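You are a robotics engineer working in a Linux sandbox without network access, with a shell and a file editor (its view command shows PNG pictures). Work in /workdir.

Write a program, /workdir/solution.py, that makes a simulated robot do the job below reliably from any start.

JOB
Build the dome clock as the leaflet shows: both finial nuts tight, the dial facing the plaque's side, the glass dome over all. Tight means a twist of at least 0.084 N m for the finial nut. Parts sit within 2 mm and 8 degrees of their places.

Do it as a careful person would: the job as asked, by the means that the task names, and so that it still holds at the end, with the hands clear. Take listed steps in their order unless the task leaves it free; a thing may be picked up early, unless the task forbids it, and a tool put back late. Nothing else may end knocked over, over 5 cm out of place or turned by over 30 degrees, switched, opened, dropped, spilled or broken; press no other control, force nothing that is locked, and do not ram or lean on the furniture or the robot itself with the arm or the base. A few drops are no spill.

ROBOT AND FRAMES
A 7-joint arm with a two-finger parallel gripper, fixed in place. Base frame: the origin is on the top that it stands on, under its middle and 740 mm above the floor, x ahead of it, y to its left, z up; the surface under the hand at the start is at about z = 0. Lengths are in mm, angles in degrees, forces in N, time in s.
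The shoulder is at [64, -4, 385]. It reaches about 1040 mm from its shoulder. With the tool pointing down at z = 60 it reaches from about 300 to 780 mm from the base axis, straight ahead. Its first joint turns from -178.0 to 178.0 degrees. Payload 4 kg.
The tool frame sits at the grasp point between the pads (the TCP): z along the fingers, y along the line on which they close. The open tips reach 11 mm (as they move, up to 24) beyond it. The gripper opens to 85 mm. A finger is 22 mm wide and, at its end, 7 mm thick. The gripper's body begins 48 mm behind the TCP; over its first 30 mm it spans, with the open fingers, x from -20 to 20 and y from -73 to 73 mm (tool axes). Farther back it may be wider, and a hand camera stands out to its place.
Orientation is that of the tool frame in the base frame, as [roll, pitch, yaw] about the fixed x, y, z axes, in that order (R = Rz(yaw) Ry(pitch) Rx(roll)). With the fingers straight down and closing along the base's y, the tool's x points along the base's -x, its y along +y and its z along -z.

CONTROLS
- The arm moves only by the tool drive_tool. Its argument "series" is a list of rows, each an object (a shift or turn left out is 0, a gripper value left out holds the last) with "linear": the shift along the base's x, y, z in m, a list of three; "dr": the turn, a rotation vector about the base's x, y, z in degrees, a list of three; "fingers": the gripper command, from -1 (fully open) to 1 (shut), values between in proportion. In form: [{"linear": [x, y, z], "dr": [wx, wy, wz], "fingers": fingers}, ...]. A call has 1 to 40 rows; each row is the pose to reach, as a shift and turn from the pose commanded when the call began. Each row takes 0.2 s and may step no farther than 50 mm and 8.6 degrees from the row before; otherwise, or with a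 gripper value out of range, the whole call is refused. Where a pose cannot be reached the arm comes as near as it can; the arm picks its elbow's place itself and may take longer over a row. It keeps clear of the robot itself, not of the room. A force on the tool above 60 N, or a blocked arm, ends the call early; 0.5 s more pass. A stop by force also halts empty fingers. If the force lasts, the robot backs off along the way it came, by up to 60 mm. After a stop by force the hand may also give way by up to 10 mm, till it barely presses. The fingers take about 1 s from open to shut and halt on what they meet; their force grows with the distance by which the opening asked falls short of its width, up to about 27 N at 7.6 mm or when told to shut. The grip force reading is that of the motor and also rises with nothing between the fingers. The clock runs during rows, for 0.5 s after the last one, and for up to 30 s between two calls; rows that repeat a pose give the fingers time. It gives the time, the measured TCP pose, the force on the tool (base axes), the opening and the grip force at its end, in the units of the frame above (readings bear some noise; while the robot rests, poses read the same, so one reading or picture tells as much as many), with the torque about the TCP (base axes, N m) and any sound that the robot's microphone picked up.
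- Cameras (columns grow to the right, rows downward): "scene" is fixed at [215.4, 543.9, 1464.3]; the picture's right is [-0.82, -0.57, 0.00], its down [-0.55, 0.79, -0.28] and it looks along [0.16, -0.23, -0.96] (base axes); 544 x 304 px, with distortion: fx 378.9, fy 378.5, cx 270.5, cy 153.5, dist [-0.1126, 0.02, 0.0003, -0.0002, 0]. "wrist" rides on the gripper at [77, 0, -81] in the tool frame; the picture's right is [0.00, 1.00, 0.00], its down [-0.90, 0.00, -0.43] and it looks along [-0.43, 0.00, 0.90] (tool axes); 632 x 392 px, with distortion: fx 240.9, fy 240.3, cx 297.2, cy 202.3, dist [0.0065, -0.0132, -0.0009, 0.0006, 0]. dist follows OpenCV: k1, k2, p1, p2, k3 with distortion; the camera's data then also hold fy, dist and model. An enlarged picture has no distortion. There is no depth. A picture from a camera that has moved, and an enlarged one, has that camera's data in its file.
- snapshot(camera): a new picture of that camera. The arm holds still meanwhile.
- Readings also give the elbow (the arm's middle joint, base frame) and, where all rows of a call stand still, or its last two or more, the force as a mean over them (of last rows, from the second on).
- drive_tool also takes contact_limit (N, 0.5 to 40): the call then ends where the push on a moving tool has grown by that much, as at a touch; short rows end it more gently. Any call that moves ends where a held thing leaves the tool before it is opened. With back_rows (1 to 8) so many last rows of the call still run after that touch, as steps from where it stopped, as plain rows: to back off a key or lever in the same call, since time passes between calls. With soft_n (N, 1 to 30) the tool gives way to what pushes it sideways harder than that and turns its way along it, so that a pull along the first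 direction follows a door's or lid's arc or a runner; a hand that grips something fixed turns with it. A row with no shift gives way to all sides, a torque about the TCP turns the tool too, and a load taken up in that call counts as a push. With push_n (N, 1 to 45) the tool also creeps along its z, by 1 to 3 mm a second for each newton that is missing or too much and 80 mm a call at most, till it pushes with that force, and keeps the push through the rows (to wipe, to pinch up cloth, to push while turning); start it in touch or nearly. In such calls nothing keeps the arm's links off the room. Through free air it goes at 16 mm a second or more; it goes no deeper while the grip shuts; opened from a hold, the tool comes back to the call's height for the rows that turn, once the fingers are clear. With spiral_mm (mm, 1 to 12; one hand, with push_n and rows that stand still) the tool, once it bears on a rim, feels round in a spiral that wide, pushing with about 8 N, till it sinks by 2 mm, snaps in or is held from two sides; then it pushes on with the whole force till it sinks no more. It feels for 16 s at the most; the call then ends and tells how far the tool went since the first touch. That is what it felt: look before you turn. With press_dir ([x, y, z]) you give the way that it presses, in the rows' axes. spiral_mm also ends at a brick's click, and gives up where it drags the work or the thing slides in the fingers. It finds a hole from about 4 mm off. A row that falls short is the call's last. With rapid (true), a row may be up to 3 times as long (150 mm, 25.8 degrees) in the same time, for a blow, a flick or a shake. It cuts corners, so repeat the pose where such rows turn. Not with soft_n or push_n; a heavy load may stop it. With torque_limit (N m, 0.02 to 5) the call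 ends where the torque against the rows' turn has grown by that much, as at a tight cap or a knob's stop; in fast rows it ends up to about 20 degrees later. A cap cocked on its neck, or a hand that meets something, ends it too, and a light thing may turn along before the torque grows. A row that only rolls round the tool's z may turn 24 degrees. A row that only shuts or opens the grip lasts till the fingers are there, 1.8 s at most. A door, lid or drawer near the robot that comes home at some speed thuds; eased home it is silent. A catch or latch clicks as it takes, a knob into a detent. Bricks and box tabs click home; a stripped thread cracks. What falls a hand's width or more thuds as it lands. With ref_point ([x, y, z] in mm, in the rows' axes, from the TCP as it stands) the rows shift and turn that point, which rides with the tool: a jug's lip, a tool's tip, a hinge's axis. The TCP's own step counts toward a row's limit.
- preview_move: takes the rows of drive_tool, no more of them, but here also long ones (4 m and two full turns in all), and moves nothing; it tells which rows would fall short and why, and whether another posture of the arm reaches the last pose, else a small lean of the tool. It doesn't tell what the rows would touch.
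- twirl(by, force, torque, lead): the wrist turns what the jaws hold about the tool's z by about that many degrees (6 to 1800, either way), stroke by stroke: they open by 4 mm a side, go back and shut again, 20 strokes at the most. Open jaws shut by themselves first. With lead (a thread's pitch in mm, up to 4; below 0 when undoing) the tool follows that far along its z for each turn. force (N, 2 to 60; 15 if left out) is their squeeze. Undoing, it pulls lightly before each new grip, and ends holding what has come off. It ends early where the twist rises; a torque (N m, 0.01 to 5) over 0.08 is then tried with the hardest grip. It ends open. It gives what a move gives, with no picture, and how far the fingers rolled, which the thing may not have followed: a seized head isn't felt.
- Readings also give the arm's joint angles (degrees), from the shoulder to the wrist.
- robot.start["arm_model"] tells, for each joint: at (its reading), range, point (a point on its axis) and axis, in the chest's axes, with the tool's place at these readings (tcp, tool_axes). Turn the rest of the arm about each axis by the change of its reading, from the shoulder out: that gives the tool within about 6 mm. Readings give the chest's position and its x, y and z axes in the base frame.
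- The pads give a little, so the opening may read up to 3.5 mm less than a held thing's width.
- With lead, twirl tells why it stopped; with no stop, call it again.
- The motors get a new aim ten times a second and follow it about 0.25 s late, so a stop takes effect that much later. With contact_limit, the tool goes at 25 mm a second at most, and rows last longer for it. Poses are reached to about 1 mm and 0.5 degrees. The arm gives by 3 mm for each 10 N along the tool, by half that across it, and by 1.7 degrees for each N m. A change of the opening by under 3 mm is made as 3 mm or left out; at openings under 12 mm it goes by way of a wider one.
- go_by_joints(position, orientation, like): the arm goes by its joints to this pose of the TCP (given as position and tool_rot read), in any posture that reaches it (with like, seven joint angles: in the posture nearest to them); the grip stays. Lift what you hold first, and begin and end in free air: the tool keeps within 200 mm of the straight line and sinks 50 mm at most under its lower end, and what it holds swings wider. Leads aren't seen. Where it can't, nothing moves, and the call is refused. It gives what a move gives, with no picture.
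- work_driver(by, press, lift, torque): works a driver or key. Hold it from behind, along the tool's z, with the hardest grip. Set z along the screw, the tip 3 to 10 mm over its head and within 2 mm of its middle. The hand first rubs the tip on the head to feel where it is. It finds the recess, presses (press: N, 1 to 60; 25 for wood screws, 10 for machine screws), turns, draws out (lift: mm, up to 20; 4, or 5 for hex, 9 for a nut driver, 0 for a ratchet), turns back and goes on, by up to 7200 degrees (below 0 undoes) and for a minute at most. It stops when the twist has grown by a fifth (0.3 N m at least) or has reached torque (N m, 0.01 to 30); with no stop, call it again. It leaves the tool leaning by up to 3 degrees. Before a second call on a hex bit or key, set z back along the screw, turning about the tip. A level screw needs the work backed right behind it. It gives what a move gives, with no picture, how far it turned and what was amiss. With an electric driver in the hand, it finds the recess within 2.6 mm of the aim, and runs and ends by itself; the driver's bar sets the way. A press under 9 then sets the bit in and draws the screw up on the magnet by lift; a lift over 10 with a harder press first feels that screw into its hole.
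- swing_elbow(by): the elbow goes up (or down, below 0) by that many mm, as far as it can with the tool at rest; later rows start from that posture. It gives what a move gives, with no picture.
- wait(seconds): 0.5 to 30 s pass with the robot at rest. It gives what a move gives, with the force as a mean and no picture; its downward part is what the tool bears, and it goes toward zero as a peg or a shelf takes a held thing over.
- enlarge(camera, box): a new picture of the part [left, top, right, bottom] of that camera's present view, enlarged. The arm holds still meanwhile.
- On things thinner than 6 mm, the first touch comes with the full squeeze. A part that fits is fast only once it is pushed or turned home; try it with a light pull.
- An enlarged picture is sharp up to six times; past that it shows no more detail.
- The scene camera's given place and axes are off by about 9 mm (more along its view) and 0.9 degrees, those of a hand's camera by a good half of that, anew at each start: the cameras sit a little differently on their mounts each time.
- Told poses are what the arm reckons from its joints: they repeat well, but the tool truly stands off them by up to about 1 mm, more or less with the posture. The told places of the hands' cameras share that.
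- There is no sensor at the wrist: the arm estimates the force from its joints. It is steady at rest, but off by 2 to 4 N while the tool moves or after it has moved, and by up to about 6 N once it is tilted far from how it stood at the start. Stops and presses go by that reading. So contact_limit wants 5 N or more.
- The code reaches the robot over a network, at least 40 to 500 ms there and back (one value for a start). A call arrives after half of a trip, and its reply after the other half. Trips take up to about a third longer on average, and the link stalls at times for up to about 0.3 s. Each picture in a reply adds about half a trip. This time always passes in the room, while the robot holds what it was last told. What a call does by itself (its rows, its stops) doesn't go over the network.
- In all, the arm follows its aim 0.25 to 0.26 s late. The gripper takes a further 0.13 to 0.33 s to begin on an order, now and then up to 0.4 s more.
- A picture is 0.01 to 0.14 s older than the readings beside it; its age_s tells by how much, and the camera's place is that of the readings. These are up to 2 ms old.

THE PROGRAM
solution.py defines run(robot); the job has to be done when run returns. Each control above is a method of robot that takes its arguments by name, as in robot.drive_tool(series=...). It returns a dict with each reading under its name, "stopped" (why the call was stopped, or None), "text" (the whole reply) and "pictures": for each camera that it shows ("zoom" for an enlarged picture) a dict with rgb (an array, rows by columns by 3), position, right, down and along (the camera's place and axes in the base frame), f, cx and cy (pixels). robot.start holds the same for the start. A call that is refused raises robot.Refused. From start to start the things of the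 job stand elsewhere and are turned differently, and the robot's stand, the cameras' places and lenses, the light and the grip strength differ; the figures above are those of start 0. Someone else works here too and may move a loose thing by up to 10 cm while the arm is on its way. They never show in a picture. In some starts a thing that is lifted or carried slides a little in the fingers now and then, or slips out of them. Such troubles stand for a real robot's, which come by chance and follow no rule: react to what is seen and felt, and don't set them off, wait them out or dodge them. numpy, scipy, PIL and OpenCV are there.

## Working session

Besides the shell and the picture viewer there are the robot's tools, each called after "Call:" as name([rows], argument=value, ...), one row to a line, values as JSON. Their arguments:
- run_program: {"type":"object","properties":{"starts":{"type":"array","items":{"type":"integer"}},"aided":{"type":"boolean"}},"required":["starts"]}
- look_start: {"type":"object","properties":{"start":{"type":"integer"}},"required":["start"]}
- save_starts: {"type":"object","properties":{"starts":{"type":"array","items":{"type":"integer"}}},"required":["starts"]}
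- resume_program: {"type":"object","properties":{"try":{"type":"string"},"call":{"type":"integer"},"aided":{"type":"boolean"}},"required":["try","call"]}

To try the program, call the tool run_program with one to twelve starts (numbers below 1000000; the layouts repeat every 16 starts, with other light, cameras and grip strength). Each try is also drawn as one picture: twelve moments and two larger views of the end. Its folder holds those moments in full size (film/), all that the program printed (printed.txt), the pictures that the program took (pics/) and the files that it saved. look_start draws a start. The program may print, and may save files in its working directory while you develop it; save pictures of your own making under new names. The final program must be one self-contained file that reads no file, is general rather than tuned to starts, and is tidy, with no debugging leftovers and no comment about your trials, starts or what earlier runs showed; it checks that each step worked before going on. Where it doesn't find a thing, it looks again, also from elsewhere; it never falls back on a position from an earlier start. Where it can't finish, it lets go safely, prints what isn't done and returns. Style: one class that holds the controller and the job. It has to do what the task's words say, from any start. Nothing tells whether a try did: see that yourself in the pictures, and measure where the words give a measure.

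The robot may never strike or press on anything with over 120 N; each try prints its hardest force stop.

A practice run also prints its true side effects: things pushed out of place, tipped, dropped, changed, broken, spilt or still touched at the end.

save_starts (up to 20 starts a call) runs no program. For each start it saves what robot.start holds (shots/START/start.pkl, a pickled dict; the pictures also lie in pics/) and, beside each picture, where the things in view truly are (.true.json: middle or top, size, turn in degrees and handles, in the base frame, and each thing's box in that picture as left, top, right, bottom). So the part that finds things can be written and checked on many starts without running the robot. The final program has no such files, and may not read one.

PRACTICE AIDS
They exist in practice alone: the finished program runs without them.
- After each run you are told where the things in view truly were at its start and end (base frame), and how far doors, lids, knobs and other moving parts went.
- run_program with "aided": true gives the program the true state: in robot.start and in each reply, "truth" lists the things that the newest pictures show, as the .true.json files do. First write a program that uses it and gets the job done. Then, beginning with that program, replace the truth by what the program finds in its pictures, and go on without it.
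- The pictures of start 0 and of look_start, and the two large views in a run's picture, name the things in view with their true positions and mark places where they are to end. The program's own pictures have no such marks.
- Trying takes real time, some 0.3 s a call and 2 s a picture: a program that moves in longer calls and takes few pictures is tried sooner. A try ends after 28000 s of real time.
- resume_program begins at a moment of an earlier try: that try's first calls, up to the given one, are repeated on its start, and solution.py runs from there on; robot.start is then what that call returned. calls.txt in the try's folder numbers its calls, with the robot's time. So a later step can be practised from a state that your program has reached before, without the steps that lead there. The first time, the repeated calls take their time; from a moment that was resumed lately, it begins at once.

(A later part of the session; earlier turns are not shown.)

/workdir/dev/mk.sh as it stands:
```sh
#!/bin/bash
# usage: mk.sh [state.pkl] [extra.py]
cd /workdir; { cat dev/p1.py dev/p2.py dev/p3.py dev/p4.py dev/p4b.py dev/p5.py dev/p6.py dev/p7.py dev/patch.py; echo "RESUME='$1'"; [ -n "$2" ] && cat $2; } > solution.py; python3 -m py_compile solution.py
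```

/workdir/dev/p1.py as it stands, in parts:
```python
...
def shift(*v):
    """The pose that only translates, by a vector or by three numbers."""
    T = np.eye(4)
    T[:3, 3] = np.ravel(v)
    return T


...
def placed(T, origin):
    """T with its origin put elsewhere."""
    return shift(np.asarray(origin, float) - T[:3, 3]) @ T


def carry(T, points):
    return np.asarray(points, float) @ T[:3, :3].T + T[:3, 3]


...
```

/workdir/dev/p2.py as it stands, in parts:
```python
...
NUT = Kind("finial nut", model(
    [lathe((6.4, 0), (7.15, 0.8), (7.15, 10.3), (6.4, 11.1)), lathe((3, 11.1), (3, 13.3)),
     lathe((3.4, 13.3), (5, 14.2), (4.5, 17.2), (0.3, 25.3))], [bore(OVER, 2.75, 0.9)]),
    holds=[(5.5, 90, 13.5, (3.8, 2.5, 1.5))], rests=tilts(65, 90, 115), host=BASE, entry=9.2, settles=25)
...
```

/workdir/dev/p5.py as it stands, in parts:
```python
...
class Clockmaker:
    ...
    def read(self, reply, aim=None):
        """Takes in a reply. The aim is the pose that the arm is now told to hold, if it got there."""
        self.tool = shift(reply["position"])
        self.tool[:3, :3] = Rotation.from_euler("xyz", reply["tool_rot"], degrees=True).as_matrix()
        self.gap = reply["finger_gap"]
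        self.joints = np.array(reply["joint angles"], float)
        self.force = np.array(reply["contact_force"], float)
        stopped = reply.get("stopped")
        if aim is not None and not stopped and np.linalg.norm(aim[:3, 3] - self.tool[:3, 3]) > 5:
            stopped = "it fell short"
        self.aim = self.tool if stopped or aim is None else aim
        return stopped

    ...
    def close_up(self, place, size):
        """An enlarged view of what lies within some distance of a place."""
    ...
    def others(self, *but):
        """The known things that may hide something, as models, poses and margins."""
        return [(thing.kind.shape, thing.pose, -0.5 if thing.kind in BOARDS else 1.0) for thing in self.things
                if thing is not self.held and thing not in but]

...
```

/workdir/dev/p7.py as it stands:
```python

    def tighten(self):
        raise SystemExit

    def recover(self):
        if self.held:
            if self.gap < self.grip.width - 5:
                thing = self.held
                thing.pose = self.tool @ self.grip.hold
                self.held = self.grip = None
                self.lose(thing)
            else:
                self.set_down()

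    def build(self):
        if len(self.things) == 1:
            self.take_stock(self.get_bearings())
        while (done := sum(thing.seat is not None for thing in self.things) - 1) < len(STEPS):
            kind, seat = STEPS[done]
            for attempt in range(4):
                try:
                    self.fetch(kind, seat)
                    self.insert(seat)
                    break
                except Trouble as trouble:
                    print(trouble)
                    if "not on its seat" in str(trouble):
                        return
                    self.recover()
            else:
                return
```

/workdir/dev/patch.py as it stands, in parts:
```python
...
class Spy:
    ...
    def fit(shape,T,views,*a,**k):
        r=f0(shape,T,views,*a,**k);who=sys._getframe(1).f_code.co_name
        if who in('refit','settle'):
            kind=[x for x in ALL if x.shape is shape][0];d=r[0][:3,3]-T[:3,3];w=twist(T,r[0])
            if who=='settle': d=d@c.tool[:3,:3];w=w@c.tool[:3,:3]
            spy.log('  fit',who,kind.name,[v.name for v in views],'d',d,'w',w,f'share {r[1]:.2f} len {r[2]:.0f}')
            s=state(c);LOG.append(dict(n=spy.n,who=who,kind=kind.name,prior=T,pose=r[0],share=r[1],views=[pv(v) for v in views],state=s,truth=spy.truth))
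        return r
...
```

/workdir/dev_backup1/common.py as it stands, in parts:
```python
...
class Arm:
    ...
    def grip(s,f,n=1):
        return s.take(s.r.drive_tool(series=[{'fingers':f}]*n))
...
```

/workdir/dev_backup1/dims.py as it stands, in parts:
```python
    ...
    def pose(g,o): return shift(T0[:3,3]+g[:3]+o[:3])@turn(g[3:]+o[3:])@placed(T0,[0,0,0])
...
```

```bash
cd /workdir/runs/019_start0 && grep '==\|!!\|STOP\|hole\|recog' log.txt | cut -c1-190; tail -n 22 log.txt | cut -c1-170; grep 'off aim' log.txt | tail -n 12
```

```text
[890] == fetch fluted column cpu 1
[890] == search fluted column [552.5 187.  143. ] cpu 1
[914]   recognise [906, 910, 914] None
[914] == survey  cpu 3
[977]   recognise [971, 974, 977] None
[988]   recognise [980, 983, 988] None
[1002]   recognise [994, 997, 1002] fluted column [ -43.18 -188.89   14.78] tilt 98 share 0.11
[1013]   recognise [1005, 1009, 1013] None
[1026]   recognise [1018, 1022, 1026] fluted column [568.31 197.62  37.03] tilt 0 share 0.59
[1026] == pick fluted column [568.29 197.65   9.08] tilt 0 c16 pitch0 hold[-0.   0.  59.5] gap21 lean-0/0 cpu 25
[1041] == insert fluted column cpu 25
[1055] == fetch platform cpu 27
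[1055] == pick platform [294.64  50.73  19.03] tilt 0 c12 pitch-5 hold[-0.17  0.   21.03] gap35 lean5/0 cpu 27
[1074] == insert platform cpu 27
[1088] == fetch finial nut cpu 28
[1088] == pick finial nut [441.6  -39.4    7.22] tilt 90 c163 pitch85 hold[ 5.48  0.   21.17] gap22.5 lean5/-0 cpu 30
[1103] == set_down  cpu 30
[1122]   recognise [1114, 1118, 1122] finial nut [339.91 439.35   7.26] tilt 90 share 0.59
[1122] == pick finial nut [330.25 431.18   7.25] tilt 90 c99 pitch-80 hold[-12.42   0.    22.95] gap22.5 lean-10/0 cpu 33
[1136] == set_down  cpu 33
[1157]   recognise [1149, 1153, 1157] finial nut [305.3  437.36  12.9 ] tilt 0 share 0.64
[1157] == pick finial nut [305.3  437.36   0.25] tilt 0 c5 pitch0 hold[-0.    0.   26.19] gap22.5 lean0/0 cpu 35
[1171] == insert finial nut cpu 36
[1182]  . drive 7 {'contact_limit': 7} [513.6, 82.7, 120.7] [-180.0, -0.7, -75.3] F [-2.3, -1.2, 2.6] g 13.4 STOP stopped in row 5: the force on the tool changed by as much as was asked; the
[1182] == tighten  cpu 38
[1171]   off aim [-0.27  0.01  0.35] [-0.03 -0.06 -0.15]
[1171]   fit settle finial nut [1171] d [0.03 0.74 0.03] w [-0.01 -0.51  0.  ] share 0.78 len 64
[1171] == insert finial nut cpu 36
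[1172]  . drive 7  [304.8, 437.5, 151.6] [180.0, -0.1, -30.2] F [-1.1, -0.5, -0.3] g 13.4
[1173]  . go_by 0  [514.6, 81.7, 150.2] [-179.8, -0.7, -74.9] F [-1.5, 0.4, 1.2] g 13.4
[1174]  . drive 3  [514.6, 82.6, 134.0] [-179.9, -0.7, -75.3] F [-0.4, 0.9, 0.2] g 13.4
[1175]   off aim [-0.07 -0.11  0.04] [-0.17 -0.03 -0.13]
[1175]   fit settle finial nut [1175] d [0.12 0.24 0.05] w [-0.04 -0.13  0.  ] share 0.75 len 61
[1176]   off aim [-0.09 -0.11 -0.06] [-0.17 -0.02 -0.13]
[1176]   fit refit base [1176] d [-0.62  0.56  0.05] w [ 0.    0.   -0.13] share 0.75 len 836
[1176]   fit refit base [1175] d [-0.05 -0.01 -0.02] w [ 0.  0. -0.] share 0.61 len 129
[1177]  . drive 5  [514.0, 83.4, 129.1] [-180.0, -0.7, -75.3] F [-0.6, -0.9, 0.7] g 13.4
[1178]   off aim [0.03 0.42 0.26] [-0.05 -0.06  0.01]
[1178]   fit settle finial nut [1178] d [-0.08  0.18 -0.11] w [-0.04 -0.02  0.  ] share 0.75 len 61
[1179]   off aim [0.03 0.42 0.26] [-0.05 -0.06  0.01]
[1179]   fit refit base [1179] d [-0.08 -0.06  0.09] w [-0.   -0.   -0.09] share 0.73 len 796
[1179]   fit refit base [1178] d [ 0.01 -0.05 -0.05] w [-0. -0. -0.] share 0.60 len 113
[1180]  . drive 4  [513.6, 83.1, 126.8] [-180.0, -0.7, -75.3] F [-0.8, -1.1, 0.9] g 13.4
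[1181]  . drive 11 {'contact_limit': 6} [513.6, 82.7, 120.7] [-180.0, -0.7, -75.3] F [-1.9, -1.6, 0.4] g 13.4
[1182]  . drive 7 {'contact_limit': 7} [513.6, 82.7, 120.7] [-180.0, -0.7, -75.3] F [-2.3, -1.2, 2.6] g 13.4 STOP stopped in row 5: the force on the tool changed by as mu
[1182]    TEXT clock: 2220.2 | position: [513.6, 82.7, 120.7] | tool_rot: [-180.0, -0.7, -75.3] | contact_force: [-2.3, -1.2, 2.6] | wrist_torque: [0.01, -0.44, -0.1] | f
[1182] == tighten  cpu 38
[1074]   off aim [ 0.7  -0.32  0.17] [ 0.07  0.11 -0.16]
[1078]   off aim [-0.32 -0.95  0.02] [ 0.06 -0.19  0.05]
[1079]   off aim [-0.21 -0.94  0.12] [ 0.07 -0.2   0.06]
[1081]   off aim [-0.65 -0.28 -0.04] [ 0.06 -0.16  0.16]
[1082]   off aim [-0.64 -0.38  0.07] [ 0.07 -0.17  0.15]
[1103]   off aim [-0.19 -0.2  -0.57] [0.01 0.2  0.17]
[1136]   off aim [ 0.16 -0.1   0.35] [-0.03 -0.1  -0.19]
[1171]   off aim [-0.27  0.01  0.35] [-0.03 -0.06 -0.15]
[1175]   off aim [-0.07 -0.11  0.04] [-0.17 -0.03 -0.13]
[1176]   off aim [-0.09 -0.11 -0.06] [-0.17 -0.02 -0.13]
[1178]   off aim [0.03 0.42 0.26] [-0.05 -0.06  0.01]
[1179]   off aim [0.03 0.42 0.26] [-0.05 -0.06  0.01]
```

```bash
cd /workdir && tail -n 2 runs/019_start0/calls.txt; cat > dev/x3.py <<'E'
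def main(c):
    r=c.robot;t=c.held
    for i in range(5):
        a=r.twirl(by=720,force=20,torque=0.13,lead=0.8);c.read(a)
        print(a['text'].replace('\n',' | ')[-520:],'\n',a['position'],a['tool_rot'],a['finger_gap'],[k for k in a])
        t.pose=shift(*t.pose[:2,3],94.5) if i else placed(c.tool@c.grip.hold,(c.tool@c.grip.hold)[:3,3]);c.held=c.grip=None
        v=c.close_up(carry(t.pose,[0,0,8]),22);T,sh,_=fit(NUT.shape,t.pose,[v],c.others(t),(4,2,1,.5,.25),(.3,.3,5,1,1,.01));print('nut',T[:3,3],sh)
        if 'rise' in a['text'] or 'tight' in a['text']: break
E
dev/mk.sh /workdir/runs/019_start0/state_1182.pkl dev/x3.py
```

```text
1181 2218.5 s drive_tool
1182 2220.2 s drive_tool
```

Call:
resume_program(try="019_start0", call=1182, aided=true)

```text
start 0: the program ran to its end; ended at 2433 s after 10 calls; force stops 0; side effects: none; picture: runs/020_start0/film.png
truly, at the start (base frame, mm): dome clock base middle [486.0, 109.0, 50.0], turned -45.0 degrees; guard cup middle [626.0, 142.0, 7.0], turned 10.0 degrees; pendulum carrier middle [629.0, 357.0, 38.0], turned 113.0 degrees; pendulum ball middle [706.0, 404.0, 8.0], turned -39.0 degrees; pendulum ball middle [370.0, 238.0, 8.0], turned 60.0 degrees; pendulum ball middle [523.0, 470.0, 8.0], turned 22.0 degrees; pendulum ball middle [471.0, 386.0, 8.0], turned 162.0 degrees; column plinth middle [440.0, 239.0, 5.0], turned 80.0 degrees; fluted column middle [668.0, 272.0, 37.0], turned -135.0 degrees; column plinth middle [407.0, 194.0, 5.0], turned 137.0 degrees; fluted column middle [615.0, 219.0, 37.0], turned -135.0 degrees; clock platform middle [295.0, 51.0, 25.0], turned -135.0 degrees; dome clock movement middle [300.0, 298.0, 27.0], turned -152.0 degrees; dial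 crest middle [307.0, -22.0, 27.0], turned -135.0 degrees; glass dome middle [304.0, -209.0, 89.0], turned -170.0 degrees; finial nut middle [453.0, -45.0, 7.0], turned -30.0 degrees
truly, at the end (base frame, mm): dome clock base middle [486.0, 109.0, 50.0], turned -45.0 degrees; guard cup middle [487.0, 109.0, 27.0], turned 38.0 degrees; pendulum carrier middle [487.0, 110.0, 54.0], turned 131.0 degrees; pendulum ball middle [485.0, 88.0, 44.0], turned 179.0 degrees; pendulum ball middle [509.0, 108.0, 44.0], turned 42.0 degrees; pendulum ball middle [489.0, 131.0, 44.0], turned 105.0 degrees; column plinth middle [514.0, 82.0, 25.0], turned 32.0 degrees; fluted column middle [513.0, 82.0, 58.0], turned -152.0 degrees; clock platform middle [486.0, 110.0, 92.0], turned 135.0 degrees; dome clock movement middle [300.0, 298.0, 27.0], turned -152.0 degrees; dial crest middle [307.0, -22.0, 27.0], turned -135.0 degrees; glass dome middle [304.0, -209.0, 89.0], turned -170.0 degrees; finial nut middle [514.0, 82.0, 102.0], turned 154.0 degrees; leaflet middle [635.0, -41.0, 133.0], turned -135.0 degrees; movement parts board middle [316.0, 30.0, 11.0], turned -135.0 degrees; pendulum parts board middle [576.0, 301.0, 13.0], turned -135.0 degrees
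 position: [513.8, 82.3, 120.6] | tool_rot: [179.4, -0.7, -76.6] | contact_force: [-0.7, -0.5, 0.3] | mean force: [-0.8, -0.55, 0.34] | wrist_torque: [-0.14, -0.11, 0.15] | finger_gap: 21.8 | gripper_force: 0.0 | joint angles: [24.5, 44.5, 21.3, 103.3, -23.5, 37.1, -66.3] | elbow: [332.0, 118.0, 683.0] | chest position: [0.0, -0.1, 384.8] | chest axes: [[1.0, 0.0, 0.0], [0.0, 1.0, 0.0], [0.0, 0.0, 1.0]] | fingers rolled: 720.0 | strokes: 6 
 [513.8, 82.3, 120.6] [179.4, -0.7, -76.6] 21.8 ['stopped', 'text', 'clock', 'position', 'tool_rot', 'contact_force', 'mean force', 'wrist_torque', 'finger_gap', 'gripper_force', 'joint angles', 'elbow', 'chest position', 'chest axes', 'fingers rolled', 'strokes', 'truth', 'pictures']
nut [513.09  81.25  90.54] 0.6471259972151816
lock: 2420.8 | position: [514.1, 81.8, 120.9] | tool_rot: [179.0, -0.4, -42.7] | contact_force: [-1.5, -0.3, 0.7] | mean force: [-1.65, -0.23, 0.72] | wrist_torque: [0.06, -0.35, -0.08] | finger_gap: 21.8 | gripper_force: 0.0 | joint angles: [18.9, 43.6, 12.5, 103.1, -13.4, 35.4, -41.4] | elbow: [337.0, 88.9, 689.0] | chest position: [0.0, -0.1, 384.8] | chest axes: [[1.0, 0.0, 0.0], [0.0, 1.0, 0.0], [0.0, 0.0, 1.0]] | fingers rolled: 133.0 | strokes: 4 | stopped: the twist at the wrist rose to the torque asked for 
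 [514.1, 81.8, 120.9] [179.0, -0.4, -42.7] 21.8 ['stopped', 'text', 'clock', 'position', 'tool_rot', 'contact_force', 'mean force', 'wrist_torque', 'finger_gap', 'gripper_force', 'joint angles', 'elbow', 'chest position', 'chest axes', 'fingers rolled', 'strokes', 'truth', 'pictures']
nut [513.19  81.14  90.16] 0.7399054604284256
clock: 2432.7 | position: [514.0, 81.8, 120.9] | tool_rot: [179.1, -0.3, -47.3] | contact_force: [-1.5, -0.3, 0.3] | mean force: [-1.53, -0.34, 0.23] | wrist_torque: [0.01, -0.14, 0.17] | finger_gap: 21.8 | gripper_force: 0.1 | joint angles: [19.5, 43.7, 13.6, 103.1, -14.9, 35.5, -44.5] | elbow: [336.9, 91.9, 688.0] | chest position: [0.0, -0.1, 384.8] | chest axes: [[1.0, 0.0, 0.0], [0.0, 1.0, 0.0], [0.0, 0.0, 1.0]] | fingers rolled: 2.0 | strokes: 2 | stopped: the twist at the wrist rose to the torque asked for 
 [514.0, 81.8, 120.9] [179.1, -0.3, -47.3] 21.8 ['stopped', 'text', 'clock', 'position', 'tool_rot', 'contact_force', 'mean force', 'wrist_torque', 'finger_gap', 'gripper_force', 'joint angles', 'elbow', 'chest position', 'chest axes', 'fingers rolled', 'strokes', 'truth', 'pictures']
nut [513.22  81.09  89.93] 0.7467407672401748
calls 1192 cpu 1
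```

```bash
cd /workdir && ls . dev && wc -l dev/p*.py p*.py 2>/dev/null; cat dev/mk.sh; cat dev/patch.py
```

```text
.:
__pycache__
dev
dev_backup1
pics
runs
shots
show_truth.py
solution.py
start0

dev:
ba.py
cal16.pkl
cal17.pkl
cal18.pkl
cal19.pkl
cal20.pkl
cal21.pkl
cal22.pkl
cal23.pkl
cal24.pkl
cal25.pkl
cal26.pkl
cal27.pkl
cal28.pkl
cal29.pkl
cal30.pkl
cal31.pkl
col1.py
col2.py
common.py
conv.py
dims.py
dv.py
e1.py
hole.py
kin.py
lay.py
mk.sh
ortho.py
p1.py
p2.py
p3.py
p4.py
p4b.py
p5.py
p6.py
p7.py
patch.py
patch_stock.py
patch_survey.py
st_890.pkl
sv.py
t1.py
t10.py
t11.py
t12.py
t13.py
t14.py
t15.py
t16.py
t17.py
t18.py
t19.py
t2.py
t20.py
t21.py
t22.py
t23.py
t24.py
t25.py
t26.py
t3.py
t4.py
t5.py
t6.py
t7.py
t8.py
t9.py
things16.pkl
things17.pkl
things18.pkl
things19.pkl
things20.pkl
things21.pkl
things22.pkl
things23.pkl
things24.pkl
things25.pkl
things26.pkl
things27.pkl
things28.pkl
things29.pkl
things30.pkl
things31.pkl
tile.py
x1.py
x2.py
x3.py
  195 dev/p1.py
  203 dev/p2.py
  137 dev/p3.py
  237 dev/p4.py
   64 dev/p4b.py
  367 dev/p5.py
  284 dev/p6.py
   31 dev/p7.py
   84 dev/patch.py
   27 dev/patch_stock.py
   13 dev/patch_survey.py
 1642 total
#!/bin/bash
# usage: mk.sh [state.pkl] [extra.py]
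cd /workdir; { cat dev/p1.py dev/p2.py dev/p3.py dev/p4.py dev/p4b.py dev/p5.py dev/p6.py dev/p7.py dev/patch.py; echo "RESUME='$1'"; [ -n "$2" ] && cat $2; } > solution.py; python3 -m py_compile solution.py

import pickle,time,sys,traceback
np.set_printoptions(suppress=True,precision=2,linewidth=170)
ALL=[BASE,CUP,CARRIER,BALL,PLINTH,COLUMN,PLATFORM,NUT,MOVEMENT,CREST,DOME,LEFT_BOARD,RIGHT_BOARD,LEAFLET,STAND];KN={k.name:k for k in ALL}
class Spy:
    def __init__(s,robot): s.r=robot;s.n=0;s.start=robot.start;s.Refused=robot.Refused;s.truth={};s.f=open('log.txt','w',buffering=1);s.last=None
    def log(s,*a): print(f'[{s.n}]',*a,file=s.f)
    def __getattr__(s,name):
        def call(**k):
            s.n+=1
            try: r=getattr(s.r,name)(**k)
            except s.Refused as e: s.log(name,'REFUSED',e);raise
            if 'truth' in r: s.truth=r['truth']
            if 'position' in r:
                s.last=r;extra={a:b for a,b in k.items() if a not in('series','position','orientation','like')}
                s.log(' .',name[:5],len(k.get('series',[])),extra or '',r['position'],r['tool_rot'],'F',r['contact_force'],'g',r['finger_gap'],*(['STOP',r['stopped']] if r['stopped'] else []),*[f'{a}={r[a]}' for a in r if 'sound' in a or 'heard' in a])
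                if name not in('drive_tool','go_by_joints') or r['stopped']: s.log('   TEXT',r['text'][:700].replace('\n',' | '))
            return r
        return call
def state(c):
    return dict(things=[(t.kind.name,t.pose.copy(),t.seat,t.staged) for t in c.things],held=c.things.index(c.held) if c.held in c.things else None,grip=c.grip and dict(vars(c.grip)),
        tool=c.tool,gap=c.gap,**{a:getattr(c,a,None) for a in('correction','mat','wood','table','mount','wall','aim','floor')})
def instrument(c,spy):
    LOG=[];G=globals()
    pic=c.picture
    def picture(*a,**k):
        v=pic(*a,**k);v.name=spy.n;v.tool=c.tool;v.gap=c.gap
        if c.held: spy.log('  off aim',(c.tool-c.aim)[:3,3],twist(c.aim,c.tool))
        return v
    c.picture=picture
    PNG={}
    def pv(v):
        if v.name not in PNG: PNG[v.name]=cv2.imencode('.png',v.rgb)[1]
        return dict(png=PNG[v.name],name=v.name,pose=v.pose,told=v.told,f=v.f,centre=v.centre,tool=v.tool,gap=v.gap)
    f0=G['fit'];f1=G['recognise'];f2=G['find_hole']
    def fit(shape,T,views,*a,**k):
        r=f0(shape,T,views,*a,**k);who=sys._getframe(1).f_code.co_name
        if who in('refit','settle'):
            kind=[x for x in ALL if x.shape is shape][0];d=r[0][:3,3]-T[:3,3];w=twist(T,r[0])
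            if who=='settle': d=d@c.tool[:3,:3];w=w@c.tool[:3,:3]
            spy.log('  fit',who,kind.name,[v.name for v in views],'d',d,'w',w,f'share {r[1]:.2f} len {r[2]:.0f}')
            s=state(c);LOG.append(dict(n=spy.n,who=who,kind=kind.name,prior=T,pose=r[0],share=r[1],views=[pv(v) for v in views],state=s,truth=spy.truth))
        return r
    def recognise(kinds,spots,views,others,wood):
        r=f1(kinds,spots,views,others,wood)
        spy.log('  recognise',[v.name for v in views],r and f'{r.kind.name} {carry(r.pose,r.kind.shape.middle)} tilt {angle(r.pose[:3,2],Z):.0f} share {r.share:.2f}')
        s=state(c);LOG.append(dict(n=spy.n,who='recognise',kinds=[k.name for k in kinds],spots=spots,kind=r and r.kind.name,pose=r and r.pose,views=[pv(v) for v in views],state=s,truth=spy.truth))
        return r
    def find_hole(ball,views,others):
        r=f2(ball,views,others);tr=[t['tilt'] for t in spy.truth if 'ball' in t['name'] and np.linalg.norm(t['centre']-ball[:3,3])<14]
        spy.log('  hole',f'tilt {angle(r[0],-Z):.0f} az {bearing(r[0]):.0f} score {r[1]:.1f} truth',tr)
        s=state(c);LOG.append(dict(n=spy.n,who='hole',kind=BALL.name,pose=ball,views=[pv(v) for v in views],state=s,truth=spy.truth))
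        return r
    G.update(fit=fit,recognise=recognise,find_hole=find_hole)
    def wrapm(name,show):
        m=getattr(c,name)
        def w(*a,**k):
            if name in('fetch','insert','tighten','set_down'): pickle.dump(dict(state(c),lenses=c.lenses),open(f'state_{spy.n}.pkl','wb'))
            spy.log('==',name,show(*a),f'cpu {time.process_time():.0f}')
            try: return m(*a,**k)
            except Trouble as e: spy.log('!! TROUBLE in',name,e);raise
        setattr(c,name,w)
    def way(w): T=w.tool;return f"c{w.cost:.0f} pitch{w.grip.pitch} hold{w.grip.hold[:3,3]} gap{w.gap} lean{np.degrees(np.arcsin(T[2,0])):.0f}/{np.degrees(np.arcsin(T[2,1])):.0f}"
    wrapm('fetch',lambda k,s:k.name);wrapm('pick',lambda t,w:f'{t.kind.name} {t.pose[:3,3]} tilt {angle(t.pose[:3,2],Z):.0f} '+way(w));wrapm('insert',lambda s:c.held.kind.name)
    for n in('set_down','tighten','recover','survey','take_stock'): wrapm(n,lambda *a:'')
    wrapm('search',lambda k,p:f'{k.name} {p}')
    return LOG
def run(robot):
    spy=Spy(robot)
    if RESUME:
        s=pickle.load(open(RESUME,'rb'));spy.start=dict(robot.start,pictures=s['lenses']);spy.n=int(RESUME.split('_')[-1][:-4])
    c=Clockmaker(spy)
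    if RESUME:
        for a in('correction','mat','wood','table','mount','wall','aim'): setattr(c,a,s[a])
        c.things=[]
        for n,T,seat,st in s['things']: t=Thing(KN[n],T);t.seat=seat;t.staged=st;c.things.append(t)
        if s['held'] is not None: c.held=c.things[s['held']];c.grip=Record(**s['grip'])
    LOG=instrument(c,spy)
    try: main(c)
    except SystemExit: pass
    except Exception: traceback.print_exc(file=sys.stdout)
    finally: pickle.dump(LOG,open('fits.pkl','wb'))
    print('calls',spy.n,'cpu',round(time.process_time()))
def main(c): c.build()
```

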